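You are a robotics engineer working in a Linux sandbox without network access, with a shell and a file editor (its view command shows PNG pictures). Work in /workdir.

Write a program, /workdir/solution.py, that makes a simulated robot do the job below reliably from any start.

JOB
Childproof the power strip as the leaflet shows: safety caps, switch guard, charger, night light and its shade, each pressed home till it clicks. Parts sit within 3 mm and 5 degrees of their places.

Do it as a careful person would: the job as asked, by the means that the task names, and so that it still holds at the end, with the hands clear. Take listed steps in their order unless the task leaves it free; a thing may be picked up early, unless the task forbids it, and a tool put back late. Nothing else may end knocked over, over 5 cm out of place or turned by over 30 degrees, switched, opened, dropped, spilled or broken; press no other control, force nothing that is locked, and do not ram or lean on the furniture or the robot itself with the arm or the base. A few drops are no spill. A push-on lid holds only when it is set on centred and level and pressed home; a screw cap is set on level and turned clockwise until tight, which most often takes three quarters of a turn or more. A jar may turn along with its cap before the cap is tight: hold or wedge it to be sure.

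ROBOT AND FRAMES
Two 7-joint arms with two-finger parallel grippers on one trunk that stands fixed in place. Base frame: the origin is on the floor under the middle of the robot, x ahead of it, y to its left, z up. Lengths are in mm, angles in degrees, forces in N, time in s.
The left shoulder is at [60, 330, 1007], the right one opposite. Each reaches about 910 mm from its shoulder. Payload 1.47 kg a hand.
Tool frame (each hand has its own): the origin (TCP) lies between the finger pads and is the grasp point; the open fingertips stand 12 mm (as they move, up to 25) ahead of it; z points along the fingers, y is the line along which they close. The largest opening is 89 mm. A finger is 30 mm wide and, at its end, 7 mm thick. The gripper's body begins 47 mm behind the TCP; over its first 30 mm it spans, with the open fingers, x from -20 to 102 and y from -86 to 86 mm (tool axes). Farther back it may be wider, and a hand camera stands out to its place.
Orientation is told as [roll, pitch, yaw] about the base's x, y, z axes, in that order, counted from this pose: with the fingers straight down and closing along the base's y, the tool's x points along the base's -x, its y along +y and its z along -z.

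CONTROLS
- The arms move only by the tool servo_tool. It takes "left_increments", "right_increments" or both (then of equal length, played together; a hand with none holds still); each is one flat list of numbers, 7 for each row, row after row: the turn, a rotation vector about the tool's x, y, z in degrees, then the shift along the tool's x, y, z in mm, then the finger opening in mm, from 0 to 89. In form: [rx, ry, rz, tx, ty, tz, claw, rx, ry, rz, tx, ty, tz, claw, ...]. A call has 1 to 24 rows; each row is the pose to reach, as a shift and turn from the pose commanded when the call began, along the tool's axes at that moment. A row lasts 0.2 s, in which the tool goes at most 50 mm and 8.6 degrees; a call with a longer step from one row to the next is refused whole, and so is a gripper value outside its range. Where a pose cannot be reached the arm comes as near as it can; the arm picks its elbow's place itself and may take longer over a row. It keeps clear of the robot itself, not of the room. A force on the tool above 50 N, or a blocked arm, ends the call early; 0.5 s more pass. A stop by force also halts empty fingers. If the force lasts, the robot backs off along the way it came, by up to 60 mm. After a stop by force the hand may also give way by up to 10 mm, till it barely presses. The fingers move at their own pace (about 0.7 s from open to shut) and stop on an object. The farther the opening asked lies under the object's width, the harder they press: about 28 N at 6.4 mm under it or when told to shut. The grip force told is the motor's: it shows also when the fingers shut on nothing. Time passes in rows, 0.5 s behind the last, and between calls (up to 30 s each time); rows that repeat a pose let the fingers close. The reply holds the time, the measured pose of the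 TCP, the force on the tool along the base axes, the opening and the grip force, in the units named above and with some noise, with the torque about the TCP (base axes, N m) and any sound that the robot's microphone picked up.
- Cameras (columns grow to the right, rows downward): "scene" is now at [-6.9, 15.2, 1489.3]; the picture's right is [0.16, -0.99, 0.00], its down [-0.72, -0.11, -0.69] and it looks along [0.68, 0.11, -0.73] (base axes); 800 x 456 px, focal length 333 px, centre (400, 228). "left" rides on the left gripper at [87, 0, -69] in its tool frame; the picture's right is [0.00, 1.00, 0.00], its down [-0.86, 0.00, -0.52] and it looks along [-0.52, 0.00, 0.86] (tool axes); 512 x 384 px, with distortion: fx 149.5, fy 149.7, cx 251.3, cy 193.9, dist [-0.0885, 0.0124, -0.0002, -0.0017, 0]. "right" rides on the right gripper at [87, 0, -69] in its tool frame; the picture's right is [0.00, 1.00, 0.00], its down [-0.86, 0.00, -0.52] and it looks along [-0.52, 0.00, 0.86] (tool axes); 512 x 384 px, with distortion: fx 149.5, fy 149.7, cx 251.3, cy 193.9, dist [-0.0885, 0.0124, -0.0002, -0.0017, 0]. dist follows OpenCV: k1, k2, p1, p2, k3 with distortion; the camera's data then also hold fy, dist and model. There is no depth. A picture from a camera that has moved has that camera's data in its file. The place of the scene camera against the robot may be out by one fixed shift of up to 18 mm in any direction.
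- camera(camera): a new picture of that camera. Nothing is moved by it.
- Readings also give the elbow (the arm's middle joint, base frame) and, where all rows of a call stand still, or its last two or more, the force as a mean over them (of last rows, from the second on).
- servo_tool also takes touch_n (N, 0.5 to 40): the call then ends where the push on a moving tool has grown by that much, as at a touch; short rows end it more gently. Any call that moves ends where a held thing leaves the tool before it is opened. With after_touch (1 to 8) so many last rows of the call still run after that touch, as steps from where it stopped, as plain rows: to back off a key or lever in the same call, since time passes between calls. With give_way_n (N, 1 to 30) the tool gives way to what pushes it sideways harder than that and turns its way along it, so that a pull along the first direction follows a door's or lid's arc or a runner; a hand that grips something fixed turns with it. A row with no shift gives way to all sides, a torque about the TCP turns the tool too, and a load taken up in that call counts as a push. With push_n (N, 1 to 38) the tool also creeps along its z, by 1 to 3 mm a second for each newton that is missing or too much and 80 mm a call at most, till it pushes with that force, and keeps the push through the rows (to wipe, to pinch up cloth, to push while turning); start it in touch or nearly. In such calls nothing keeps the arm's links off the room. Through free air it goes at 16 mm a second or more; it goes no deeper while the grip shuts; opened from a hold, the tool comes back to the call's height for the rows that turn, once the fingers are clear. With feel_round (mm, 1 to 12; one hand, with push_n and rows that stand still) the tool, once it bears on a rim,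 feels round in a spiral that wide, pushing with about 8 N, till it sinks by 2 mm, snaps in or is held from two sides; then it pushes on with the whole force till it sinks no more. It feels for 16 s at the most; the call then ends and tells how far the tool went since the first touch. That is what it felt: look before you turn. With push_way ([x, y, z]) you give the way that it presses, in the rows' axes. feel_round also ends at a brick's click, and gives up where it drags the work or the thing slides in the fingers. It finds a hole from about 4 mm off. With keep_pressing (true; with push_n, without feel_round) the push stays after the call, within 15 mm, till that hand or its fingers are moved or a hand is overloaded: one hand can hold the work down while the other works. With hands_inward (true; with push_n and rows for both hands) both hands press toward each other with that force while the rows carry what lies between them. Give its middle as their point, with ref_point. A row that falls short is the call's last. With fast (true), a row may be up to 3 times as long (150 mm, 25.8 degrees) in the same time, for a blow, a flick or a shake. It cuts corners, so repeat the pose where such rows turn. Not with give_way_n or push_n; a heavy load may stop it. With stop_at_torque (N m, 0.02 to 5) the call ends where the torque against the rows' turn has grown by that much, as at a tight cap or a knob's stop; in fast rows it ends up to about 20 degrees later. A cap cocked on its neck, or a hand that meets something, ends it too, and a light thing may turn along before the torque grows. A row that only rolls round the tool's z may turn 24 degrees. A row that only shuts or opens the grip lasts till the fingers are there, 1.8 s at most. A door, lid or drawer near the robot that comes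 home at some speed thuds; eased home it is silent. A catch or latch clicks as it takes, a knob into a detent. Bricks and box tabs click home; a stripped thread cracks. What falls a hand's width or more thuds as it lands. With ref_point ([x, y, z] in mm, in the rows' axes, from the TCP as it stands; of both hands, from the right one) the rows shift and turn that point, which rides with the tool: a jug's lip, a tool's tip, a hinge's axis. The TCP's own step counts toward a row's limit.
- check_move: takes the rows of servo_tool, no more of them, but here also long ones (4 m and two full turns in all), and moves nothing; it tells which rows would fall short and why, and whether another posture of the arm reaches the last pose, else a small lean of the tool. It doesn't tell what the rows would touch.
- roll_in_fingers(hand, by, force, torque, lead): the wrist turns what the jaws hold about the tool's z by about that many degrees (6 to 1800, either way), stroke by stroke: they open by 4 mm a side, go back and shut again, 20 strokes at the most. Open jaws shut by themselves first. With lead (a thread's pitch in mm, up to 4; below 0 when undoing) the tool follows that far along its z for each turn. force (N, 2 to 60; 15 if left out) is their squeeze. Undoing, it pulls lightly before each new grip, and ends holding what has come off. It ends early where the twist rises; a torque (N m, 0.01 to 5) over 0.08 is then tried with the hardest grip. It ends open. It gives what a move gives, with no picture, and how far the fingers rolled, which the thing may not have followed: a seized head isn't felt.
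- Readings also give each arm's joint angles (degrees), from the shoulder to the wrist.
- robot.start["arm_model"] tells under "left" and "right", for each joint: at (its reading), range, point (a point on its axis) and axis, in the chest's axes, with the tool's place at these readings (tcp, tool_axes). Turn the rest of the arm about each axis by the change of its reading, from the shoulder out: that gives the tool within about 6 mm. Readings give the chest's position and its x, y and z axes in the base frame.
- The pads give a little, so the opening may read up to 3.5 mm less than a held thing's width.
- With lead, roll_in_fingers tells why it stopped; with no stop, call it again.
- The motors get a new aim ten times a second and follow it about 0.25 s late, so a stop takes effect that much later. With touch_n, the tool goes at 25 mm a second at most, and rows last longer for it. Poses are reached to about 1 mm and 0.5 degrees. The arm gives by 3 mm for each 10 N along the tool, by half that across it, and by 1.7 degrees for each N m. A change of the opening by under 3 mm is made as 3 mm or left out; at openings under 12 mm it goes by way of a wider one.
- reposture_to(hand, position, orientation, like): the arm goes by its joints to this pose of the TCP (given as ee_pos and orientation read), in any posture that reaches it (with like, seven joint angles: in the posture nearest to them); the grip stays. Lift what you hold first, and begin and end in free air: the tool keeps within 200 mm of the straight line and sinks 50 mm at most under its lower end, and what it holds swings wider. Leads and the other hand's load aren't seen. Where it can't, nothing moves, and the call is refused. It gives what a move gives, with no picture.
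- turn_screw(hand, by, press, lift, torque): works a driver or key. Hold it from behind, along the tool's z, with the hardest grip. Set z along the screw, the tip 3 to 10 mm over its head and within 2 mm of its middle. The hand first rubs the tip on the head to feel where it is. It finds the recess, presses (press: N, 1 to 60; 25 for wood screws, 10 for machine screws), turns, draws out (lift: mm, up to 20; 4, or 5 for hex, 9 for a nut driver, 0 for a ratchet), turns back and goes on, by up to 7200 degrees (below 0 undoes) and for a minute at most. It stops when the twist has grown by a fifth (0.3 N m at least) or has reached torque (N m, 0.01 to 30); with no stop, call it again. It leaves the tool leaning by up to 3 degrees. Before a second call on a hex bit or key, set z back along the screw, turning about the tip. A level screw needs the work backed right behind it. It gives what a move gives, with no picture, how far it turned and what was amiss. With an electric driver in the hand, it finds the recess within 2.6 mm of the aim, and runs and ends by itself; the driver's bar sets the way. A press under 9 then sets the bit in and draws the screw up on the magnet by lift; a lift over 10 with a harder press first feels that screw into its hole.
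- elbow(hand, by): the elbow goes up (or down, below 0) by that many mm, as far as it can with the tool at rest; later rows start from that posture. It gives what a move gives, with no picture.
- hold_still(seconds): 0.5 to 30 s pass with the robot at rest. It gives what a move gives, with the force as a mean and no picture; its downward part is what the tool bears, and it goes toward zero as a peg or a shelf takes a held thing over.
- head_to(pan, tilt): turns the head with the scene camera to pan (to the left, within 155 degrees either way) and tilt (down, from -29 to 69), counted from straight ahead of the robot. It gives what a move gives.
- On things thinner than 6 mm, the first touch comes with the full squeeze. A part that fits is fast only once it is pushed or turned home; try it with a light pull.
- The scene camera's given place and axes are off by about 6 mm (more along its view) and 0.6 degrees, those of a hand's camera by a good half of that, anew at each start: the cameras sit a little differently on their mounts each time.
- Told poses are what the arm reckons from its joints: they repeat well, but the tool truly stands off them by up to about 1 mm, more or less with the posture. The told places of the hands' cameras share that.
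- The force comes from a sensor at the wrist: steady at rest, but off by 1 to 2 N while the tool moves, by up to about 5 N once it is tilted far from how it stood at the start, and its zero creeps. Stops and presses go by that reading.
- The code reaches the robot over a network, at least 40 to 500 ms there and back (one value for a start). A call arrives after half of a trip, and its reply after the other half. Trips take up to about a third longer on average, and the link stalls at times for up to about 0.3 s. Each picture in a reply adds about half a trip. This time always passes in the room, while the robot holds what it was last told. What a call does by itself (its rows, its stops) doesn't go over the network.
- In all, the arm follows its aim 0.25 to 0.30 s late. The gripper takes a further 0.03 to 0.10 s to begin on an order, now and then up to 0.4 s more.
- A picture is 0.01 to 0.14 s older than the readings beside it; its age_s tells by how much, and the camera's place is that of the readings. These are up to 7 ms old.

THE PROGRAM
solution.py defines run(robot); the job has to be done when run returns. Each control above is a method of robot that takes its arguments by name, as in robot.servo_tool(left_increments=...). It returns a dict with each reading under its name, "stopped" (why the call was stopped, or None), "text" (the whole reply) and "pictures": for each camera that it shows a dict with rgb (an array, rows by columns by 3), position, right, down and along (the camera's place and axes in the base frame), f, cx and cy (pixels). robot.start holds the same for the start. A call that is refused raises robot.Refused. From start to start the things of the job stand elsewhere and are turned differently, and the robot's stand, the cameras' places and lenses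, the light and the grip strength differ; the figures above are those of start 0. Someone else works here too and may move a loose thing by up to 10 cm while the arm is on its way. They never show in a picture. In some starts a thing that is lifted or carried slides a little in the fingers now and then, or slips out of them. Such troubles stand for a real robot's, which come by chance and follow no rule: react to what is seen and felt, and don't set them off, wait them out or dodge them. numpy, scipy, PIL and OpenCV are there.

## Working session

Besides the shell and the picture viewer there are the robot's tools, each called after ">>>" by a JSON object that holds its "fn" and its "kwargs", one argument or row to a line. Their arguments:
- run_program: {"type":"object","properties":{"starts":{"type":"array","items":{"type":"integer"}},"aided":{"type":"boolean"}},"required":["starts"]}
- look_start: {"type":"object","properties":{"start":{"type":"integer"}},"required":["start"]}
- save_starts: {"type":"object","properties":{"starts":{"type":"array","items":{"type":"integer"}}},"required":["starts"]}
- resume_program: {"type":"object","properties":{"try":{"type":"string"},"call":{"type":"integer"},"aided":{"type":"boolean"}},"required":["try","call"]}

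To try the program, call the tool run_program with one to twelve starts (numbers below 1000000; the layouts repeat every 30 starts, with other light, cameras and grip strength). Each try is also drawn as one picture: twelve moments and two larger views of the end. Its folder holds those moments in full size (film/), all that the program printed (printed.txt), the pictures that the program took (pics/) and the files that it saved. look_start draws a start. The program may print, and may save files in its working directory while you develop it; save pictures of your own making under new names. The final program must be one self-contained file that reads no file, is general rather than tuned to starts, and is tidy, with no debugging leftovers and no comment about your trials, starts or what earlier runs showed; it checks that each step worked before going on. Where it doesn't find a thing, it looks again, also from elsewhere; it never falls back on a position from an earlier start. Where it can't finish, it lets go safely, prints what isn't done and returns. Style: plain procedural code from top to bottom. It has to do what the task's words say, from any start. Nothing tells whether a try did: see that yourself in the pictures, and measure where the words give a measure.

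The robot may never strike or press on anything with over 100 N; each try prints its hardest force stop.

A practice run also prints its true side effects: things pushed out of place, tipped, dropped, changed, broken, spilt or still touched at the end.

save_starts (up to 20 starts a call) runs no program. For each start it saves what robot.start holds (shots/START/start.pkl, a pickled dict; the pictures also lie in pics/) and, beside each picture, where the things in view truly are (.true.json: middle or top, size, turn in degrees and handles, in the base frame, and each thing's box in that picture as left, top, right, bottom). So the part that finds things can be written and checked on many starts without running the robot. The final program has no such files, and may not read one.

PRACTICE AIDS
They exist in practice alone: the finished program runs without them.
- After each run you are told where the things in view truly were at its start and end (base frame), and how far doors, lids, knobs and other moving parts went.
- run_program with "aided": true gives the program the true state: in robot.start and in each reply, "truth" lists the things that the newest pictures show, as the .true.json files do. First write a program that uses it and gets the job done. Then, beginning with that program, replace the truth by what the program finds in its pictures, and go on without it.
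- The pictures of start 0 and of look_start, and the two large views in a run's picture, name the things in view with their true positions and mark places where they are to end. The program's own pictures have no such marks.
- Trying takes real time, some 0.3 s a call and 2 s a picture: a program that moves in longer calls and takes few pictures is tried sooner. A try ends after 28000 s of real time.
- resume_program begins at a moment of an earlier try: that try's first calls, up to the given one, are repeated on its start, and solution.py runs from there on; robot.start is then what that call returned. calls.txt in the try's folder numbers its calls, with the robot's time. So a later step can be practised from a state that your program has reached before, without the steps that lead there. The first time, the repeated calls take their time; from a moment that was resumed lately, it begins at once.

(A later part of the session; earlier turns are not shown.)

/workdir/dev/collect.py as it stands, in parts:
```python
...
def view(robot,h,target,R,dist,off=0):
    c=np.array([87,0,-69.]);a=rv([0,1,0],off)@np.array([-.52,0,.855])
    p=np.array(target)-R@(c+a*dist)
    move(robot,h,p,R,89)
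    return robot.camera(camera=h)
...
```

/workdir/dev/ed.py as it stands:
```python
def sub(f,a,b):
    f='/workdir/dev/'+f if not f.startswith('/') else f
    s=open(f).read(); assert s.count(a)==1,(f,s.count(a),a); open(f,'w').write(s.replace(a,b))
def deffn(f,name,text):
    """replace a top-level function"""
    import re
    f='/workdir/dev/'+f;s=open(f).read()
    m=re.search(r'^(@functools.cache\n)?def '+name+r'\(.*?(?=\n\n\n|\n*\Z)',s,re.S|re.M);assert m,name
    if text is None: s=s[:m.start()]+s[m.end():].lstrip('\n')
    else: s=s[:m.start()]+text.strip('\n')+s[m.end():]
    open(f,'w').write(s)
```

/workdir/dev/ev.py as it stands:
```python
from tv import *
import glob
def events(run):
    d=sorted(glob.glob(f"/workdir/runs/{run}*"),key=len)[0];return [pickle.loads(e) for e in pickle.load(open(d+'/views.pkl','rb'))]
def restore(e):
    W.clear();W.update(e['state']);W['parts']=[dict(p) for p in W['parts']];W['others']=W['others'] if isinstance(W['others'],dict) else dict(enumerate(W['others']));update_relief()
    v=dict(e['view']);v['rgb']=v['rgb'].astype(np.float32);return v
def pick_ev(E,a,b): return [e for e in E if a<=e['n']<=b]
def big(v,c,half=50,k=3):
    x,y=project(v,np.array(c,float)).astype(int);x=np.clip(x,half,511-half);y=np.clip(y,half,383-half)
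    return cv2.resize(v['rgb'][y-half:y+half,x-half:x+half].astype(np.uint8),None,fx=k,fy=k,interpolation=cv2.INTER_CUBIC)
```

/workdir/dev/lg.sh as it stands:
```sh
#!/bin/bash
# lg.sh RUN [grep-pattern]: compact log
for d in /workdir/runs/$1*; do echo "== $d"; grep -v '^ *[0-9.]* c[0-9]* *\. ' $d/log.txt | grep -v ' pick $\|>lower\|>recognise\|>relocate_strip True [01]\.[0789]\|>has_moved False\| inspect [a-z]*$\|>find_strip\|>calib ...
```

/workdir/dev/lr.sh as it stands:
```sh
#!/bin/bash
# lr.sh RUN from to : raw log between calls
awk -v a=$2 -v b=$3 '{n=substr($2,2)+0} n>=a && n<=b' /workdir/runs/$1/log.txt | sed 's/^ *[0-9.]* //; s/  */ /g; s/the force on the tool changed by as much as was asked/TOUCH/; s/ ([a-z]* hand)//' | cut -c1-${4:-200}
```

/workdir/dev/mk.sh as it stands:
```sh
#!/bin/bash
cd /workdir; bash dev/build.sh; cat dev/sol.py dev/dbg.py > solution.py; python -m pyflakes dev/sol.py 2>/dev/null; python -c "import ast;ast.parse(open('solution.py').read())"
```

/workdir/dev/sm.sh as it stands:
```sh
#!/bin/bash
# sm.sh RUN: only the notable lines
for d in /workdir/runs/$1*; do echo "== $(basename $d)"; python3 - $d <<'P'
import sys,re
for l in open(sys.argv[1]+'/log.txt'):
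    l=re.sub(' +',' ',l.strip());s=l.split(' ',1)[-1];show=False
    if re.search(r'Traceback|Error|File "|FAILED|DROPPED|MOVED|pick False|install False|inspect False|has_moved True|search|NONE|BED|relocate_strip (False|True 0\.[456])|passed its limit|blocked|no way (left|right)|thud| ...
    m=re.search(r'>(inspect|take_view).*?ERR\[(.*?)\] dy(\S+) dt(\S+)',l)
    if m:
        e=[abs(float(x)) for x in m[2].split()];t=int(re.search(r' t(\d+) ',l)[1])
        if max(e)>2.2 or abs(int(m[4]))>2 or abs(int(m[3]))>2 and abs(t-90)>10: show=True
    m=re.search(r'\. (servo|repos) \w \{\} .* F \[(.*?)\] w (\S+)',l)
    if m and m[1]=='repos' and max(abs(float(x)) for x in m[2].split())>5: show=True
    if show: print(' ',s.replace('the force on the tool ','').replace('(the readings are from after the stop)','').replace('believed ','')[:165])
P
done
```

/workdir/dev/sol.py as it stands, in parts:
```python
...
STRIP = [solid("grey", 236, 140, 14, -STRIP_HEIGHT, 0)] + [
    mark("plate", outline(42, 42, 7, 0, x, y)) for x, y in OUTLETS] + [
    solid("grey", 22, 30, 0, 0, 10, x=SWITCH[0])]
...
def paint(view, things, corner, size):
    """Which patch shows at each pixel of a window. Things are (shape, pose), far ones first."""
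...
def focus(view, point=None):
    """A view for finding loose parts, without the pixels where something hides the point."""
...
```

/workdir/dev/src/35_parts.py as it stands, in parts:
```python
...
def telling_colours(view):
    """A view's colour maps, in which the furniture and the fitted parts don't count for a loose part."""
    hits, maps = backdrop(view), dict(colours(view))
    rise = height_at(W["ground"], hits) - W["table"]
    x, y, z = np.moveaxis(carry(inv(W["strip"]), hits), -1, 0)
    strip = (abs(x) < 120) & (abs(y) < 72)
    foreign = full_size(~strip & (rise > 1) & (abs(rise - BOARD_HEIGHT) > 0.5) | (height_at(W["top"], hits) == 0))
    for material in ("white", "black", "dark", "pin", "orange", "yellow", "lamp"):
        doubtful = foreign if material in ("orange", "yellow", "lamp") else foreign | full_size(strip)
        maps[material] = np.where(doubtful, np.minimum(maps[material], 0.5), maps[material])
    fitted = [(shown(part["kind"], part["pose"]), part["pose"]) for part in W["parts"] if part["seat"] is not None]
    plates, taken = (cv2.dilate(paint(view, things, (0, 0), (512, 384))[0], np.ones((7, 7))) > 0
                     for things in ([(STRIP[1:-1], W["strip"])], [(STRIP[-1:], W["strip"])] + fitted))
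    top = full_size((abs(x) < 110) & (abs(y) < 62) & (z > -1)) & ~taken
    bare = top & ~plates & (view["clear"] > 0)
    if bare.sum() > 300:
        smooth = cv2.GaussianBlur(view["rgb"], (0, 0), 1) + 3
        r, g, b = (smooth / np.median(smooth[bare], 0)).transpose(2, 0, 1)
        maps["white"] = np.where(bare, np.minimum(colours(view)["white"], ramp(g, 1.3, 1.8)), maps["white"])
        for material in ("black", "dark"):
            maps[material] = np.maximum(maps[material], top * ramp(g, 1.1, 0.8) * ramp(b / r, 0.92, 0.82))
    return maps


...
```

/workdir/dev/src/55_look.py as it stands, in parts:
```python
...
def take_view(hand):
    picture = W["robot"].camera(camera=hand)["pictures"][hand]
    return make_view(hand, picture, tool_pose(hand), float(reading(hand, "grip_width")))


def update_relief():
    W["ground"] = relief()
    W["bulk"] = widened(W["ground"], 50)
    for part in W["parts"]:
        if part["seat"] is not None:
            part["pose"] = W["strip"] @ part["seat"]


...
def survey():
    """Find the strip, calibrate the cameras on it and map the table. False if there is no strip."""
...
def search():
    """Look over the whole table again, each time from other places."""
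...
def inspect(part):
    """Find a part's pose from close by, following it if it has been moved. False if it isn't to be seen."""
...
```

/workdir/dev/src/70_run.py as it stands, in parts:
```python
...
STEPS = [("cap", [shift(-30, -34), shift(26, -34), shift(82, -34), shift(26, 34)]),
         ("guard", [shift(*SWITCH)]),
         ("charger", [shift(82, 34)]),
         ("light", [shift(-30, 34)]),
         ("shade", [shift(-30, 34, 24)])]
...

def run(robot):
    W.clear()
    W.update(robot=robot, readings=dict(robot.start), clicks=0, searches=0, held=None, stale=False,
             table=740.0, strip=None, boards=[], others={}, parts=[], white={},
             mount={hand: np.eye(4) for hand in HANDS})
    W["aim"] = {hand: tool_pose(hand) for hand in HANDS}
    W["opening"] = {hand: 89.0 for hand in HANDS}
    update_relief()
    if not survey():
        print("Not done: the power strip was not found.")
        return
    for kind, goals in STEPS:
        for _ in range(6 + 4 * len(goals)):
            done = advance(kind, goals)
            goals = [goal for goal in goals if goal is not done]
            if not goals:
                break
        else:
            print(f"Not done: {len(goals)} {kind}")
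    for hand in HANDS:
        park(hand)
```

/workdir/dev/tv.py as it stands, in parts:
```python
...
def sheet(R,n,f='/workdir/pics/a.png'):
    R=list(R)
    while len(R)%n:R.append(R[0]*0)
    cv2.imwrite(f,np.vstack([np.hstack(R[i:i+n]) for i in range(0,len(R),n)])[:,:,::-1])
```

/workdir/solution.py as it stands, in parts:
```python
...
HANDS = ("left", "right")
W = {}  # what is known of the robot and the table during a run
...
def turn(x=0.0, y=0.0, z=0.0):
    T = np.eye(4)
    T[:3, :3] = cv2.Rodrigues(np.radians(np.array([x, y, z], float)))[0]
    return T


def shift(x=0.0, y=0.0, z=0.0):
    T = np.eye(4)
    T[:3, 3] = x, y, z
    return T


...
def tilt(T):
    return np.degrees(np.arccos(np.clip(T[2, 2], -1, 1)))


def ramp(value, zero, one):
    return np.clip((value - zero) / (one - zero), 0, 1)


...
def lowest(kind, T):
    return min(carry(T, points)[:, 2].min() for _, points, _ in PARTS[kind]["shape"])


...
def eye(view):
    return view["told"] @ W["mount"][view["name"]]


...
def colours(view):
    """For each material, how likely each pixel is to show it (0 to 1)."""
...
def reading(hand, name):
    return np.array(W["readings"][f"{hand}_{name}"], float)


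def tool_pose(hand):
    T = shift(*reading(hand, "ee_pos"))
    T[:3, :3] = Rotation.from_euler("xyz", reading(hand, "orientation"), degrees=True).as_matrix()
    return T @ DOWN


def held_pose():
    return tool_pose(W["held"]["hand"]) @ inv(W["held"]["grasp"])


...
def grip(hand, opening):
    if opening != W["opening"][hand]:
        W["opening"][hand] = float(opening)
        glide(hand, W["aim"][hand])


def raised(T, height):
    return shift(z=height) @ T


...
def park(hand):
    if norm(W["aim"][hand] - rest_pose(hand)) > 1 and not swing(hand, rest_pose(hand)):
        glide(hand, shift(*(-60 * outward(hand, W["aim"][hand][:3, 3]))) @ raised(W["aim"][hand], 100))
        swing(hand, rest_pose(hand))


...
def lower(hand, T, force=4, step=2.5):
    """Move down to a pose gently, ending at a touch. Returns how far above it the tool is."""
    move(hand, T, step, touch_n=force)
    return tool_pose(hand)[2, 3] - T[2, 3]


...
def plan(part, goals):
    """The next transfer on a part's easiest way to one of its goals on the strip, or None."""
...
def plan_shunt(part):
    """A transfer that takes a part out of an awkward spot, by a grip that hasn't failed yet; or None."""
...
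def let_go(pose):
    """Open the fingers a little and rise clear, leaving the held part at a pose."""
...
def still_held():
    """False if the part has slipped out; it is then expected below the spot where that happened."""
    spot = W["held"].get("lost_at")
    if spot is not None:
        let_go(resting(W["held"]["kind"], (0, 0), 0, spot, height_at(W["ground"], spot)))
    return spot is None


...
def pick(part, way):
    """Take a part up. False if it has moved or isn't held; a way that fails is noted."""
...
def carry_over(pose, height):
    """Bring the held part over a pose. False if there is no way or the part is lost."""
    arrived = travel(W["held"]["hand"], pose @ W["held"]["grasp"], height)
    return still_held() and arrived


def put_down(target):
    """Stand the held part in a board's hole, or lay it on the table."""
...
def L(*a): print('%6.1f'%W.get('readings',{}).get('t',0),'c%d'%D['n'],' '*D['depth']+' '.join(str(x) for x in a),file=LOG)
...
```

View /workdir/pics/a.png

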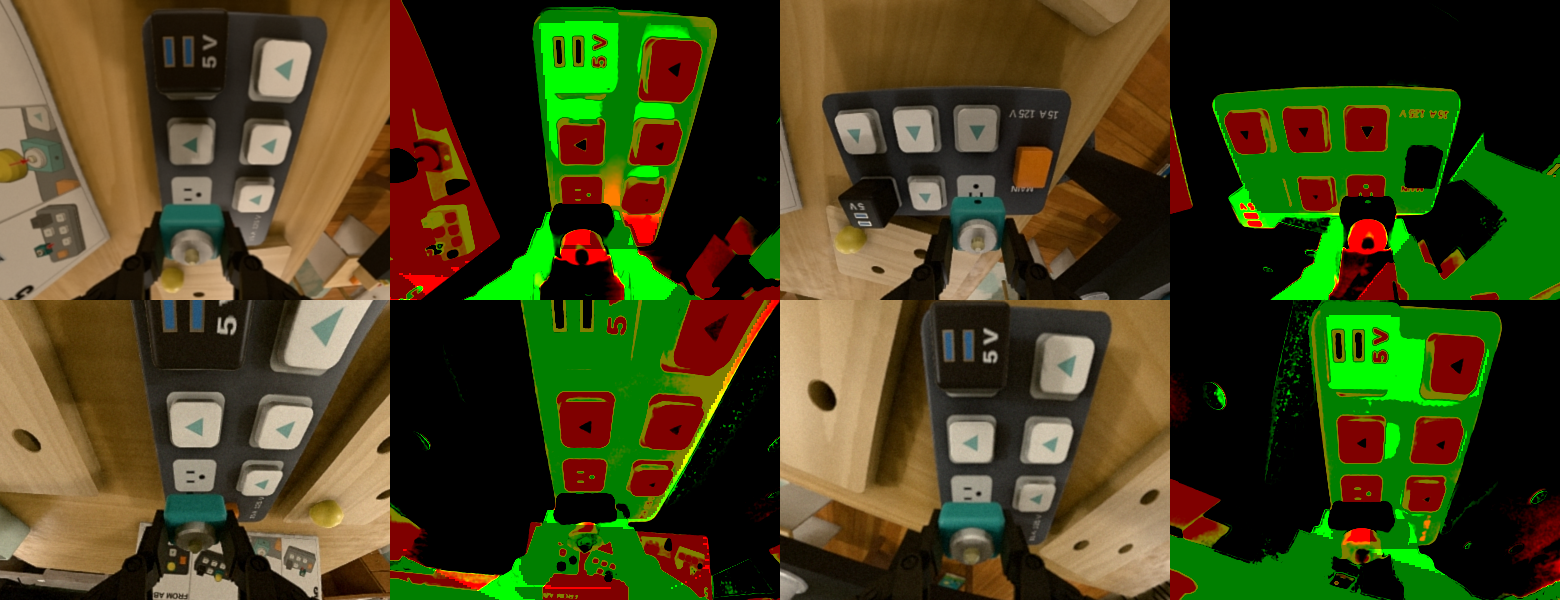

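```bash
cd /workdir/dev; python - <<'E'
from ed import *
sub('src/35_parts.py','''        smooth = cv2.GaussianBlur(view["rgb"], (0, 0), 1) + 3
        r, g, b = (smooth / np.median(smooth[bare], 0)).transpose(2, 0, 1)
        maps["white"] = np.where(bare, np.minimum(colours(view)["white"], ramp(g, 1.3, 1.8)), maps["white"])
        for material in ("black", "dark"):
            maps[material] = np.maximum(maps[material], top * ramp(g, 1.1, 0.8) * ramp(b / r, 0.92, 0.82))''','''        green = cv2.GaussianBlur(view["rgb"][..., 1], (0, 0), 0.7)
        green /= np.median(green[bare]) + 1
        maps["white"] = np.where(bare, np.minimum(colours(view)["white"], ramp(green, 1.3, 1.8)), maps["white"])
        for material in ("black", "dark"):
            maps[material] = np.maximum(maps[material], top * ramp(green, 0.8, 0.5))''')
f='src/70_run.py'
deffn(f,'advance','''def free_hand(fallback=None):
    """Put down a part that is still held: over a hole if possible, else where it was taken, else right here."""
    for place in (refuge, lambda: fallback):
        target = W["held"] and place()
        if target:
            put_down(target)
    if W["held"]:
        hand = W["held"]["hand"]
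        lower(hand, raised(W["aim"][hand], W["table"] - lowest(W["held"]["kind"], held_pose())), step=5)
        let_go(held_pose())


def advance(kind, goals):
    """Bring a loose part one step nearer to a goal. Returns the goal if it is home there."""
    loose = [part for part in W["parts"] if part["kind"] == kind and part["seat"] is None]
    if not loose or W["stale"]:
        return search()
    part = min(loose, key=lambda part: (part["rounds"] // 4, part["rounds"] % 4 == 0, tilt(part["pose"])))
    part["rounds"] += 1
    if not inspect(part):
        return search()
    upright = tilt(part["pose"]) < 20
    part["sure"] |= upright and part["rounds"] > 2
    way = plan(part, goals) or plan_shunt(part)
    if way is None:
        part["failed"] = []
    if way is None or not pick(part, way):
        return None
    target = way["target"]
    if "goal" not in target:
        put_down(target)
    elif (upright or abs(reading(way["hand"], "grip_width") - way["width"]) < 1.3) and install(target["seat"]):
        return target["goal"]
    free_hand(way["start"])
    return None


def do_step(kind, goals):
    """Fit parts of a kind at all of these goals. True if each has clicked home."""
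    for _ in range(10 + 4 * len(goals)):
        done = advance(kind, goals)
        goals = [goal for goal in goals if goal is not done]
        if not goals:
            return True
    return False
''')
deffn(f,'run','''def run(robot):
    W.clear()
    W.update(robot=robot, readings=dict(robot.start), clicks=0, searches=0, held=None, stale=False,
             table=740.0, strip=None, boards=[], others={}, parts=[], white={},
             mount={hand: np.eye(4) for hand in HANDS}, opening={hand: 89.0 for hand in HANDS})
    W["aim"] = {hand: tool_pose(hand) for hand in HANDS}
    update_relief()
    if survey():
        for kind, goals in STEPS:
            if not do_step(kind, goals):
                break
    for hand in HANDS:
        park(hand)
    for kind, goals in STEPS:
        missing = len(goals) - sum(part["kind"] == kind and part["seat"] is not None for part in W["parts"])
        if missing:
            print(f"Not done: {kind} ({missing} of {len(goals)} not fitted)")
''')
sub('src/55_look.py','''    picture = W["robot"].camera(camera=hand)["pictures"][hand]
    return make_view''','''    picture = W["robot"].camera(camera=hand)["pictures"][hand]
    return make_view''')
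E
cat > drop.py <<'E'

# ======================= practice: let parts fall over the strip =======================
_install=install;DR=dict(cap=2,guard=1,charger=1,light=1,shade=1);RS=None
def install(seat):
    global RS
    RS=RS or np.random.RandomState(int(abs(W['strip'][0,3])*100))
    kind,hand=W['held']['kind'],W['held']['hand']
    if DR[kind] and (kind!='cap' or RS.rand()<.7):
        DR[kind]-=1
        P=W['strip']@shift(RS.uniform(-40,80),RS.uniform(-35,35))@turn(z=0);P[:3,:3]=(W['strip']@seat)[:3,:3]
        if carry_over(P@turn(*RS.uniform(-12,12,3)),70 if kind in('light','shade') else 55):
            L('TESTDROP',kind);grip(hand,min(reading(hand,'grip_width')+12,89));W['held']['lost_at']=held_pose()[:3,3];still_held();return False
    return _install(seat)
E
bash mk.sh; cat drop.py >> ../solution.py
```

```text
(no output)
```

>>> {"fn": "run_program", "kwargs": {
  "starts": [32,36,44],
  "aided": true
}}

```text
start 32: the program ran to its end; ended at 896 s after 580 calls; force stops 0; side effects: none; picture: runs/019_start32/film.png
truly, at the start (base frame, mm): power strip middle [620.0, 14.0, 767.0], turned 178.0 degrees; outlet safety cap middle [514.0, 214.0, 752.0], turned -156.0 degrees; outlet safety cap middle [569.0, 303.0, 761.0], turned 0.0 degrees; outlet safety cap middle [469.0, -112.0, 752.0], turned -8.0 degrees; outlet safety cap middle [592.0, -235.0, 761.0], turned 178.0 degrees; switch guard middle [707.0, -248.0, 775.0], turned -82.0 degrees; wall charger middle [673.0, -150.0, 777.0], turned -88.0 degrees; plug-in night light middle [649.0, 389.0, 775.0], turned -96.0 degrees; night light shade middle [684.0, 292.0, 782.0], turned -93.0 degrees; right plug parts board middle [625.0, -192.0, 753.0], turned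 -94.0 degrees
truly, at the end (base frame, mm): power strip middle [620.0, 14.0, 767.0], turned 178.0 degrees; outlet safety cap middle [593.0, -19.0, 782.0], turned 178.0 degrees; outlet safety cap middle [539.0, 51.0, 782.0], turned 178.0 degrees; outlet safety cap middle [595.0, 49.0, 782.0], turned 178.0 degrees; outlet safety cap middle [651.0, 46.0, 782.0], turned 178.0 degrees; switch guard middle [705.0, 10.0, 795.0], turned 178.0 degrees; wall charger middle [537.0, -17.0, 797.0], turned 178.0 degrees; plug-in night light middle [649.0, -21.0, 795.0], turned 178.0 degrees; night light shade middle [649.0, -21.0, 827.0], turned -15.0 degrees; left plug parts board middle [601.0, 347.0, 753.0], turned -93.0 degrees
calls 580 pics 134 cpu 88 fitted 8

start 36: the program ran to its end; ended at 985 s after 633 calls; force stops 0; side effects: none; picture: runs/019_start36/film.png
truly, at the start (base frame, mm): power strip middle [602.0, 55.0, 767.0], turned -160.0 degrees; outlet safety cap middle [577.0, 334.0, 761.0], turned -83.0 degrees; outlet safety cap middle [466.0, 215.0, 752.0], turned 87.0 degrees; outlet safety cap middle [549.0, -156.0, 761.0], turned -90.0 degrees; outlet safety cap middle [602.0, -242.0, 761.0], turned -173.0 degrees; switch guard middle [717.0, -238.0, 775.0], turned -73.0 degrees; wall charger middle [669.0, -146.0, 777.0], turned -79.0 degrees; plug-in night light middle [558.0, 446.0, 761.0], turned 95.0 degrees; night light shade middle [742.0, 248.0, 782.0], turned -87.0 degrees; left plug parts board middle [655.0, 293.0, 753.0], turned -87.0 degrees
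truly, at the end (base frame, mm): power strip middle [602.0, 55.0, 767.0], turned -160.0 degrees; outlet safety cap middle [513.0, 58.0, 781.0], turned -160.0 degrees; outlet safety cap middle [566.0, 78.0, 782.0], turned -160.0 degrees; outlet safety cap middle [589.0, 14.0, 782.0], turned -160.0 degrees; outlet safety cap middle [591.0, 13.0, 810.0], turned -157.0 degrees; switch guard middle [717.0, -238.0, 775.0], turned -73.0 degrees; wall charger middle [669.0, -146.0, 777.0], turned -79.0 degrees; plug-in night light middle [597.0, 499.0, 761.0], turned 82.0 degrees; night light shade middle [742.0, 248.0, 782.0], turned -87.0 degrees
Not done: cap (1 of 4 not fitted)
Not done: guard (1 of 1 not fitted)
Not done: charger (1 of 1 not fitted)
Not done: light (1 of 1 not fitted)
Not done: shade (1 of 1 not fitted)
calls 633 pics 212 cpu 104 fitted 3

start 44: the program ran to its end; ended at 1119 s after 733 calls; force stops 0; side effects: none; picture: runs/019_start44/film.png
truly, at the start (base frame, mm): power strip middle [633.0, -50.0, 767.0], turned 167.0 degrees; outlet safety cap middle [479.0, 148.0, 752.0], turned -6.0 degrees; outlet safety cap middle [610.0, 168.0, 761.0], turned -2.0 degrees; outlet safety cap middle [522.0, -398.0, 752.0], turned -159.0 degrees; outlet safety cap middle [585.0, -326.0, 761.0], turned 177.0 degrees; switch guard middle [699.0, -341.0, 775.0], turned -83.0 degrees; wall charger middle [667.0, -243.0, 777.0], turned -89.0 degrees; plug-in night light middle [601.0, 378.0, 761.0], turned -84.0 degrees; night light shade middle [724.0, 154.0, 782.0], turned -95.0 degrees; right plug parts board middle [618.0, -284.0, 753.0], turned -95.0 degrees; left plug parts board middle [643.0, 211.0, 753.0], turned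 -95.0 degrees
truly, at the end (base frame, mm): power strip middle [651.0, -115.0, 767.0], turned 156.0 degrees; outlet safety cap middle [641.0, -73.0, 782.0], turned 156.0 degrees; outlet safety cap middle [590.0, -50.0, 782.0], turned 156.0 degrees; outlet safety cap middle [614.0, -135.0, 782.0], turned 156.0 degrees; outlet safety cap middle [572.0, -130.0, 798.0], turned 136.0 degrees; switch guard middle [697.0, -361.0, 775.0], turned -86.0 degrees; wall charger middle [673.0, -265.0, 777.0], turned -100.0 degrees; plug-in night light middle [601.0, 378.0, 761.0], turned -84.0 degrees; night light shade middle [724.0, 154.0, 782.0], turned -95.0 degrees; right plug parts board middle [621.0, -304.0, 753.0], turned -101.0 degrees
Not done: cap (1 of 4 not fitted)
Not done: guard (1 of 1 not fitted)
Not done: charger (1 of 1 not fitted)
Not done: light (1 of 1 not fitted)
Not done: shade (1 of 1 not fitted)
calls 733 pics 268 cpu 138 fitted 3
```

```bash
cd /workdir/dev; bash lg.sh 019_start32 150 | grep -A9 TESTDROP | cut -c1-150 | head -80
```

```text
c68 TESTDROP cap
c71 >still_held DROPPED
c74 >find_parts ['cap', '0.55 cap@[555.9 -8.5 799.3] y-173 t18']
c77 >find_parts ['cap', '0.42 cap@[633.4 39.2 801.9] y177 t67']
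c79 >find_parts ['cap']
c79 >inspect False cap@[633.4 39.2 801.9] y177 t67 ERR[77.4 48.2 2.9] dy-9 dt51 q0.42 sure True views 2
c79 search 
c106 >find_parts ['cap', '0.38 cap@[556.3 -8.8 798.7] y-172 t15']
c111 >find_parts ['cap', '0.36 cap@[632.1 40.1 801.8] y178 t67']
c113 >find_parts ['cap']
--
c185 TESTDROP cap
c188 >still_held DROPPED
c195 >inspect True cap@[627.7 21.4 798.4] y-180 t54 ERR[ 0.7 -0.6 0.4] dy-3 dt-1 q0.47 sure True views 2
c195 >plan GOAL right cost 3.3 lean 54>0 w34 to [592.9 -18.9 786.4]
c203 >pick True cap@[627.6 21.5 798.4] y-180 t54 ERR[ 0.6 -0.5 0.4] dy-3 dt-1 w 34.0
c203 install [26. 34. 0.]
c206 >take_view held cap@[592.8 -19. 827.2] y178 t0 ERR[-0.2 -1. 1.2] dy-0 dt-2
c211 >take_view held cap@[601.4 -15.1 826.8] y175 t2 ERR[ 0.4 -0.1 0.8] dy-0 dt-1
c216 >take_view held cap@[597. -28.8 819.4] y-178 t2 ERR[ 0. -0.8 0.4] dy-0 dt-3
c220 >install False
--
c385 TESTDROP guard
c388 >still_held DROPPED
c394 >inspect True guard@[591.3 22.2 803.5] y5 t20 ERR[ 1.3 -0.8 0.5] dy-2 dt0 q0.84 sure True views 2
c394 >plan GOAL left cost 3.0 lean 11>15 w30 to [705.1 9.8 786.4]
c402 >pick True guard@[591.3 22.3 803.5] y6 t20 ERR[ 1.3 -0.7 0.5] dy-1 dt0 w 30.4
c402 install [-85. 0. 0.]
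c404 >take_view held guard@[705.9 9.9 830.1] y-3 t0 ERR[ 0.9 -0.1 1.1] dy0 dt-3
c416 press_on_top 
c431 >press_on_top -0.4
c431 >install True
--
c468 TESTDROP light
c471 >still_held DROPPED
c474 >find_parts ['light', '0.52 light@[589.6 30.1 812.9] y-84 t135']
c477 >inspect True light@[589.3 14.8 813.4] y-173 t44 ERR[0.3 0.8 0.4] dy-0 dt0 q0.64 sure True views 2
c477 >plan GOAL right cost 3.9 lean 44>0 w42 to [648.4 -21.3 786.4]
c485 >pick True light@[589.3 14.7 813.4] y-173 t44 ERR[0.3 0.7 0.4] dy-0 dt0 w 42.0
c485 install [-30. 34. 0.]
c488 >take_view held light@[648.2 -21.7 841.3] y178 t0 ERR[0.2 0.3 0.3] dy-0 dt0
c493 >install True
c498 >inspect True shade@[684.7 292.4 783.6] y-3 t0 ERR[0.7 0.4 1.6] dy-0 dt0 q0.90 sure True views 2
--
c507 TESTDROP shade
c510 >still_held DROPPED
c520 >inspect True shade@[598.6 11.7 808.7] y2 t90 ERR[ 1.6 -1.3 -2.3] dy0 dt26 q0.72 sure True views 3
c520 >plan STAND right cost 9.2 lean 45>45 w42 to [ 592.7 -234.5 766. ]
c528 >pick True shade@[598.7 11.7 808.7] y3 t90 ERR[ 1.7 -1.3 -2.3] dy-0 dt26 w 41.2
c528 put_down 
c530 REFUSED reposture_to it found no way there; nothing moved
c535 >take_view held shade@[ 592.9 -234.8 832.6] y116 t0 ERR[2.9 2.2 2.6] dy0 dt-29
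c544 >inspect True shade@[ 601.2 -223.3 783.3] y3 t0 ERR[0.2 0.7 1.3] dy0 dt0 q0.89 sure True views 2
c544 >plan GOAL right cost 1.7 lean 0>0 w42 to [648.2 -21.5 810.4]
```

```bash
cd /workdir/dev; bash lg.sh 019_start36 150 | awk '/TESTDROP/{p=1} p' | head -60; bash sm.sh 019_start44 | head -50
```

```text
c49 TESTDROP cap
c52 >still_held DROPPED
c55 >find_parts ['cap']
c55 >inspect False cap@[590.3 30.1 801.4] y0 t0 ERR[ 1.3 20.1 3.4] dy166 dt-55 q0.86 sure True views 2
c55 search 
c81 >find_parts ['cap']
c86 >inspect True cap@[577. 333.7 762. ] y-83 t0 ERR[ 0. -0.3 1. ] dy0 dt0 q0.88 sure True views 2
c86 >plan GOAL left cost 1.5 lean 0>0 w34 to [513.3 58.6 786.4]
c93 >pick True cap@[577.1 333.7 762. ] y-83 t0 ERR[ 0.1 -0.3 1. ] dy0 dt0 w 33.8
c93 install [ 82. -34. 0.]
c95 >take_view held cap@[512.2 58.5 827.5] y-160 t0 ERR[0.2 0.5 0.5] dy-0 dt0
c100 >install True
c106 >inspect True cap@[ 601.3 -242.4 761.5] y-174 t0 ERR[-0.7 -0.4 0.5] dy-1 dt0 q0.81 sure True views 2
c106 >plan GOAL right cost 1.7 lean 0>0 w36 to [589.4 13.6 786.4]
c115 >pick True cap@[ 601.3 -242.4 761.5] y-174 t0 ERR[-0.7 -0.4 0.5] dy-1 dt0 w 36.1
c116 TESTDROP cap
c119 >still_held DROPPED
c124 >inspect True cap@[613.3 60.1 798.1] y-165 t55 ERR[-0.7 -0.9 0.1] dy0 dt0 q0.57 sure True views 2
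c124 >plan GOAL right cost 3.5 lean 55>0 w34 to [589.4 13.6 786.4]
c131 >pick False cap@[613.3 60.2 798.1] y-165 t55 ERR[-0.7 -0.8 0.1] dy0 dt0 w 50.2
c131 search 
c160 >find_parts ['cap']
c171 >inspect True cap@[613.4 59.6 798.9] y-162 t55 ERR[-0.6 -1.4 0.9] dy3 dt0 q0.37 sure True views 4
c171 >plan GOAL right cost 3.5 lean 55>0 w34 to [588.7 13.5 786.4]
c178 >pick False cap@[613.1 59.8 798.9] y-163 t55 ERR[-0.9 -1.2 0.9] dy2 dt0 w 50.2
c178 search 
c198 >find_parts ['cap']
c204 >inspect True cap@[613.3 60.5 798.6] y-163 t55 ERR[-0.7 -0.5 0.6] dy2 dt-0 q0.47 sure True views 2
c204 >plan GOAL right cost 4.3 lean 40>15 w34 to [588.9 13.3 786.4]
c212 >pick False cap@[613.3 60.6 798.6] y-163 t55 ERR[-0.7 -0.4 0.6] dy2 dt-0 w 50.2
c212 search 
c239 >find_parts ['cap']
c244 >inspect True cap@[465.6 214.3 752. ] y87 t55 ERR[-0.4 -0.7 0. ] dy-0 dt-0 q0.83 sure True views 2
c244 >plan GOAL left cost 4.2 lean 55>0 w34 to [566.2 77.3 786.4]
c252 >pick True cap@[465.8 214.4 752. ] y87 t55 ERR[-0.2 -0.6 0. ] dy-0 dt-0 w 33.8
c252 install [ 26. -34. 0.]
c254 REFUSED reposture_to it found no way there; nothing moved
c262 >take_view held cap@[566.7 77.3 827.1] y-160 t0 ERR[ 0.7 -0.7 1.1] dy-0 dt-1
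c267 >install True
c274 >inspect True cap@[614.1 60.8 798.9] y-165 t55 ERR[ 0.1 -0.2 0.9] dy-0 dt-0 q0.50 sure True views 2
c274 >plan GOAL right cost 4.3 lean 40>15 w34 to [588.6 13.9 786.4]
c281 >pick False cap@[614.1 60.8 798.9] y-166 t55 ERR[ 0.1 -0.2 0.9] dy-1 dt-0 w 50.2
c281 search 
c309 >find_parts ['cap']
c315 >inspect True cap@[613.4 60.1 798.3] y-163 t55 ERR[-0.6 -0.9 0.3] dy2 dt-0 q0.49 sure True views 2
c315 >plan GOAL right cost 5.9 lean 70>15 w34 to [587.9 15.8 786.4]
c323 >pick False cap@[613.5 60.1 798.3] y-163 t55 ERR[-0.5 -0.9 0.3] dy2 dt-0 w 50.2
c323 search 
c343 >find_parts ['cap', '0.27 cap@[460.6 272.8 752.2] y32 t57']
c346 >find_parts ['cap']
c346 >inspect False cap@[460.6 272.8 752.2] y32 t57 ERR[-52.4 214.8 -29.8] dy-168 dt57 q0.27 sure None views 0
c346 search 
c372 >find_parts ['cap']
c378 >inspect True cap@[613.8 60. 798.5] y-163 t55 ERR[-0.2 -1. 0.5] dy2 dt-0 q0.47 sure True views 2
c378 >plan STAND right cost 5.8 lean 25>30 w34 to [ 549. -155.9 766. ]
c386 >pick True cap@[613.7 60. 798.5] y-163 t55 ERR[-0.3 -1. 0.5] dy2 dt-0 w 34.6
c386 put_down 
c389 >take_view held cap@[ 549. -155. 812.] y-56 t0 ERR[1. 0. 1.] dy0 dt-2
c398 >inspect True cap@[ 548.8 -159. 762.2] y-55 t0 ERR[-0.2 -1. 1.2] dy-0 dt0 q0.88 sure True views 2
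c398 >plan GOAL right cost 1.7 lean 0>0 w34 to [589.2 13.8 786.4]
== 019_start44
  c73 >still_held DROPPED
  c76 >inspect False cap@[579.9 -15.6 801.4] y0 t0 ERR[-31.1 -3.6 0.4] dy-112 dt-67 q0.77 sure True views 2
  c76 search
  c124 >still_held DROPPED
  c127 >inspect False cap@[631.6 -48.6 801.4] y0 t0 ERR[ 8.6 26.4 3.4] dy-177 dt-55 q0.77 sure True views 2
  c127 search
  c160 >inspect False cap@[622.3 -75.8 798.7] y176 t55 ERR[-0.7 -0.8 0.7] dy-1 dt-0 q0.33 sure True views 2
  c160 search
  c194 >take_view held cap@[599.8 -77.6 827. ] y167 t0 ERR[-0.2 2.4 1. ] dy-0 dt-1
  c199 >take_view held cap@[590.2 -77.5 821.9] y169 t2 ERR[-0.8 2.5 -0.1] dy1 dt-2
  c204 >take_view held cap@[593.4 -63.7 826.1] y174 t9 ERR[-0.6 1.3 -0.9] dy1 dt-3
  c208 >install False
  c211 >take_view held cap@[ 585.7 -326. 812.3] y85 t0 ERR[ 0.7 1. -0.7] dy0 dt-4
  c243 >install False
  c269 search
  c310 . repos r {} [616.9, -11.3, 863.4] [0.0, 0.1, 167.1] F [-0.9 -2.9 6.7] w 36.0
  c310 >travel FAILED right [615. -11. 812.8] at [616.9 -11.3 863.4]
  c310 >install False
  c337 >take_view held cap@[613.7 -2.6 826.5] y167 t2 ERR[-0.3 1.4 -1.5] dy0 dt-3
  c342 >take_view held cap@[616.6 -9. 825.5] y170 t1 ERR[ 1.6 -1. 0.5] dy-0 dt-4
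  c342 >relocate_strip False 0.03 strip [633.1 -49.6 786.4] y167.2 true [634.0, -42.0] 171.0
  c342 >install False
  c345 MOVED right plug parts board [618.0, -284.0, 753.0] [617.0, -304.0, 753.0]
  c345 MOVED small laundry bin [805.0, -535.0, 777.0] [807.0, -552.0, 777.0]
  c345 >take_view held cap@[ 585.5 -326.3 811.8] y85 t0 ERR[-4.5 0.7 0.8] dy-0 dt-19
  c350 search
  c353 MOVED right plug parts board [617.0, -304.0, 753.0] [621.0, -304.0, 753.0]
  c378 >relocate_strip False 0.07 strip [633.1 -49.6 786.4] y167.2 true [651.0, -115.0] 156.0
  c402 >inspect False cap@[ 567.8 -127.2 798.8] y-128 t55 ERR[-4.2 2.8 0.8] dy96 dt-2 q0.25 sure False views 1
  c402 search
  c420 search
  c450 >inspect False cap@[ 579. -160.9 755.9] y-160 t73 ERR[-35. -25.9 -26.1] dy44 dt73 q1.09 sure None views 0
  c450 search
  c481 >inspect False cap@[ 566.8 -126.8 798.9] y-126 t55 ERR[-5.2 3.2 0.9] dy98 dt-2 q0.25 sure False views 1
  c481 search
  c499 search
  c531 >inspect False cap@[ 563.9 -122.4 805.5] y50 t51 ERR[-8.1 7.6 7.5] dy-86 dt-6 q0.26 sure False views 1
  c531 search
  c564 >inspect False cap@[ 587.1 -119. 801.9] y132 t180 ERR[15.1 11. 3.9] dy-4 dt123 q0.35 sure None views 0
  c564 search
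  c586 >inspect False cap@[1036. -406.1 755.4] y20 t67 ERR[ 422. -271.1 -26.6] dy-136 dt67 q0.86 sure None views 0
  c586 search
  c619 >inspect False cap@[ 564.8 -122.7 801.9] y53 t67 ERR[-7.2 7.3 3.9] dy-83 dt10 q0.35 sure None views 0
  c619 search
  c655 >inspect False cap@[ 567.5 -122.2 801.8] y57 t67 ERR[-4.5 7.8 3.8] dy-79 dt10 q0.31 sure None views 0
  c655 search
  c673 search
  c705 >inspect False cap@[ 564. -122.8 805.3] y51 t53 ERR[-8. 7.2 7.3] dy-85 dt-4 q0.30 sure False views 1
  c705 search
```

```bash
cd /workdir/dev; bash lr.sh 019_start44 188 212 170; echo ...; bash lr.sh 019_start44 333 353 170; sed -n 343,345p ../runs/019_start44/calls.txt
cat > t32.py <<'E'
from ev import *
R=[]
for run,ns in (('019_start32',(74,77)),('019_start36',(55,122,124)),('019_start44',(76,127,158,402,450))):
    E=events(run)
    for n in ns:
        e=[e for e in E if e['n']<=n][-1];v=restore(e);tt=[t for t in e['truth'] if t['name'].endswith('cap') and t['centre'][2]>790]
        c=np.array(tt[0]['centre'],float);m=focus(v,c)['maps'];print(run,n,[(t['centre'],t['tilt']) for t in tt])
        R.append(np.vstack([big(v,c,75,2),big(dict(v,rgb=np.dstack([m['white'],m['arrow'],m['arrow']*0])*255),c,75,2)]))
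sheet(R,5)
E
python t32.py
```

```text
c189 . servo r {'touch_n': 4} [531.2, -421.5, 771.7] [-0.2, 55.0, -69.2] F [-0.3 0.9 -1.3] w 50.1 
c189 >lower 0.5
c191 >pick True cap@[ 522. -397.7 753.3] y-159 t55 ERR[0. 0.3 1.3] dy-0 dt0 w 34.1
c191 install [26. 34. 0.]
c194 >take_view held cap@[599.8 -77.6 827. ] y167 t0 ERR[-0.2 2.4 1. ] dy-0 dt-1
c194 >relocate_strip True 0.91 strip [633.1 -49.8 786.4] y167.2 true [633.0, -50.0] 167.0
c195 . servo r {} [601.5, -75.4, 848.9] [0.3, -0.1, -102.9] F [-4.8 -2.3 14. ] w 34.1 
c196 . servo r {'touch_n': 4} [601.1, -75.7, 849.2] [0.5, 0.1, -102.9] F [-0.1 0.5 0.4] w 34.1 3: TOUCH 
c196 >lower 37.0
c197 . servo r {'push_n': 30, 'feel_round': 4} [589.5, -72.6, 843.9] [2.3, 0.0, -101.2] F [-1.4 2.4 7.6] w 34.1 [[-11.8, 2.8, -4.8]] 
c199 >take_view held cap@[590.2 -77.5 821.9] y169 t2 ERR[-0.8 2.5 -0.1] dy1 dt-2
c199 >relocate_strip True 0.90 strip [633.5 -50.1 786.4] y167.2 true [633.0, -50.0] 167.0
c200 . servo r {} [600.2, -76.1, 847.8] [0.5, 0.5, -99.6] F [-10.2 0.7 21.1] w 34.1 
c201 . servo r {'touch_n': 4} [600.2, -73.7, 847.6] [0.7, 0.8, -99.3] F [-1.2 0.7 1.7] w 34.1 3: TOUCH 
c201 >lower 35.4
c202 . servo r {'push_n': 30, 'feel_round': 4} [589.5, -64.8, 830.4] [7.5, 4.1, -95.7] F [-1.9 -0.4 1.7] w 34.1 15: it sank and bears again, or is held from two sides [[-
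c204 >take_view held cap@[593.4 -63.7 826.1] y174 t9 ERR[-0.6 1.3 -0.9] dy1 dt-3
c204 >relocate_strip True 0.83 strip [633.1 -49.5 786.4] y167.2 true [633.0, -50.0] 167.0
c205 . servo r {} [600.1, -73.8, 844.0] [0.3, 0.4, -105.6] F [-4.6 0.2 9.7] w 34.1 
c206 . servo r {'touch_n': 4} [600.7, -74.9, 844.7] [-0.1, 0.2, -105.7] F [-0.8 -0.3 0.7] w 34.1 3: TOUCH 
c206 >lower 32.5
c207 . servo r {'push_n': 30, 'feel_round': 4} [596.3, -75.7, 844.5] [1.6, 1.1, -106.0] F [ 1. -0.1 8. ] w 34.1 [[-4.2, -0.5, 0.1]] 
c208 >install False
c208 put_down 
c211 >take_view held cap@[ 585.7 -326. 812.3] y85 t0 ERR[ 0.7 1. -0.7] dy0 dt-4
...
c333 . servo r {} [615.6, -9.1, 842.1] [-0.2, 0.4, -102.9] F [-0.7 3. 9. ] w 34.1 
c334 . servo r {'touch_n': 4} [615.9, -7.5, 841.9] [0.1, 0.4, -102.7] F [0.1 0.3 1.4] w 34.1 3: TOUCH 
c334 >lower 29.6
c335 . servo r {'push_n': 30, 'feel_round': 4} [614.3, -5.4, 832.2] [-1.0, 2.0, -102.7] F [-0.8 -0.4 1.9] w 34.1 15: it sank and bears again, or is held from two sides [[
c337 >take_view held cap@[613.7 -2.6 826.5] y167 t2 ERR[-0.3 1.4 -1.5] dy0 dt-3
c337 >relocate_strip True 0.98 strip [633.1 -49.6 786.4] y167.2 true [633.0, -50.0] 167.0
c339 . servo r {'touch_n': 4} [615.2, -8.8, 837.0] [0.3, 0.2, -99.9] F [0.3 0.7 0. ] w 34.1 4: TOUCH 
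c339 >lower 24.7
c340 . servo r {'push_n': 30, 'feel_round': 4} [615.6, -9.7, 825.4] [0.2, 0.3, -100.5] F [-0.9 0. 0.9] w 34.1 13: it sank and bears again, or is held from two sides [[-0.
c341 . servo r {} [616.7, -9.9, 856.9] [-0.5, 0.8, -100.4] F [ 0.2 -0.5 -15.1] w 34.5 
c342 >take_view held cap@[616.6 -9. 825.5] y170 t1 ERR[ 1.6 -1. 0.5] dy-0 dt-4
c342 >relocate_strip False 0.03 strip [633.1 -49.6 786.4] y167.2 true [634.0, -42.0] 171.0
c342 >install False
c342 put_down 
c345 MOVED right plug parts board [618.0, -284.0, 753.0] [617.0, -304.0, 753.0]
c345 MOVED small laundry bin [805.0, -535.0, 777.0] [807.0, -552.0, 777.0]
c345 >take_view held cap@[ 585.5 -326.3 811.8] y85 t0 ERR[-4.5 0.7 0.8] dy-0 dt-19
c347 . servo r {'touch_n': 3} [583.4, -324.9, 810.1] [-0.2, 0.1, 175.1] F [ 0. -0.2 0.1] w 34.5 6: TOUCH 
c347 >lower 17.2
c348 . servo r {'push_n': 10, 'feel_round': 5} [583.7, -313.8, 810.1] [0.1, 0.1, 174.8] F [-1.3 0.3 6.6] w 34.1 [[0.4, 10.9, 0.0]] 
c350 search 
c353 MOVED right plug parts board [617.0, -304.0, 753.0] [621.0, -304.0, 753.0]
343 577.9 s reposture_to
344 578.9 s servo_tool
345 579.0 s camera
019_start32 74 [([556.0, -9.0, 799.0], 16)]
019_start32 77 [([556.0, -9.0, 799.0], 16)]
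019_start36 55 [([589.0, 10.0, 798.0], 55)]
019_start36 122 [([589.0, 10.0, 798.0], 55), ([614.0, 61.0, 798.0], 55)]
019_start36 124 [([589.0, 10.0, 798.0], 55), ([614.0, 61.0, 798.0], 55)]
019_start44 76 [([611.0, -12.0, 801.0], 67)]
019_start44 127 [([623.0, -75.0, 798.0], 55), ([611.0, -12.0, 801.0], 67)]
019_start44 158 [([623.0, -75.0, 798.0], 55), ([611.0, -12.0, 801.0], 67)]
019_start44 402 [([572.0, -130.0, 798.0], 57)]
019_start44 450 [([572.0, -130.0, 798.0], 57)]
```

View /workdir/pics/a.png

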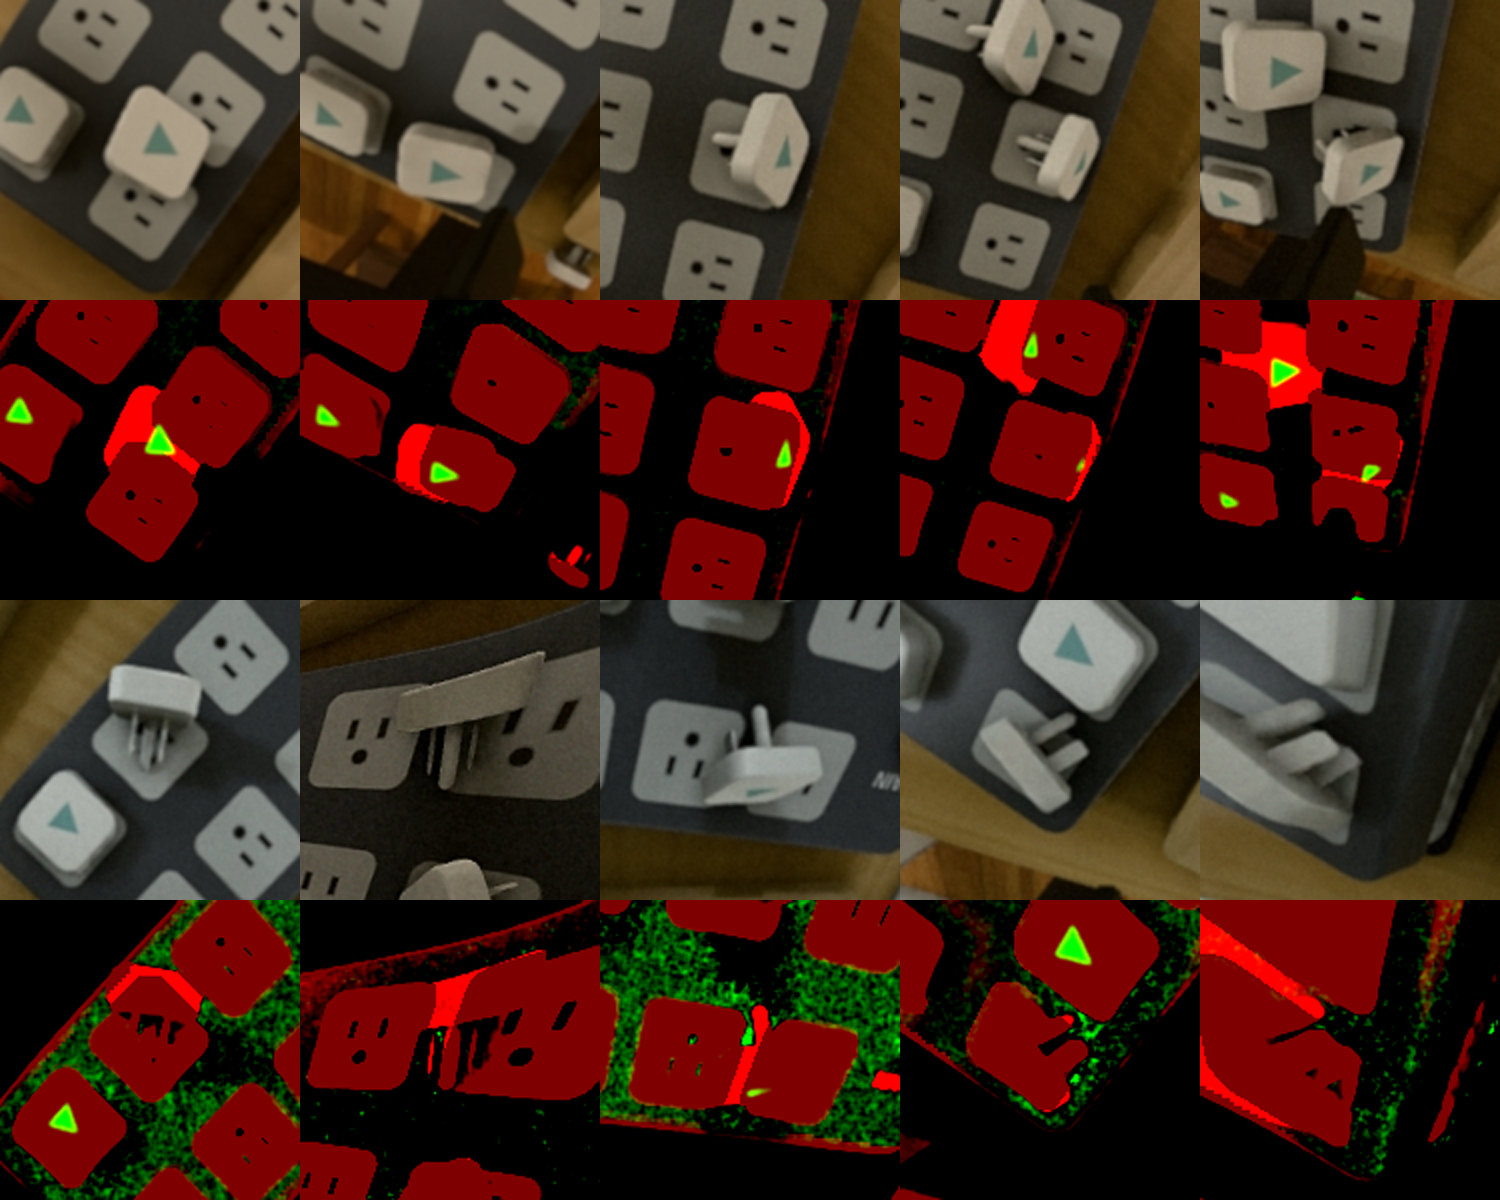

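```bash
cd /workdir/dev; cat > t33.py <<'E'
from ev import *
R=[]
for run,ns in (('019_start32',(74,77)),('019_start36',(55,122,124)),('019_start44',(76,127,158,402,450))):
    E=events(run)
    for n in ns:
        e=[e for e in E if e['n']<=n][-1];v=restore(e);tt=[t for t in e['truth'] if t['name'].endswith('cap') and t['centre'][2]>790]
        c=np.array(tt[0]['centre'],float)
        ids=paint(v,[(STRIP[1:-1],W['strip'])],(0,0),(512,384))[0];pl=(cv2.erode(ids,np.ones((5,5)))>0)&(v['clear']>0)
        s=np.log(cv2.GaussianBlur(v['rgb'],(0,0),1.2)+3);s-=np.median(s[pl],0);r,g,b=s.transpose(2,0,1)
        f=lambda m,k:big(dict(v,rgb=np.dstack([(128+m*k).clip(0,255)]*3)),c,75,1)
        R.append(np.vstack([big(v,c,75,1),f(g,250),f(r-g,2000),f(b-g,2000),f(r-b,1500)]))
sheet(R,10)
E
python t33.py
```

```text
(no output)
```

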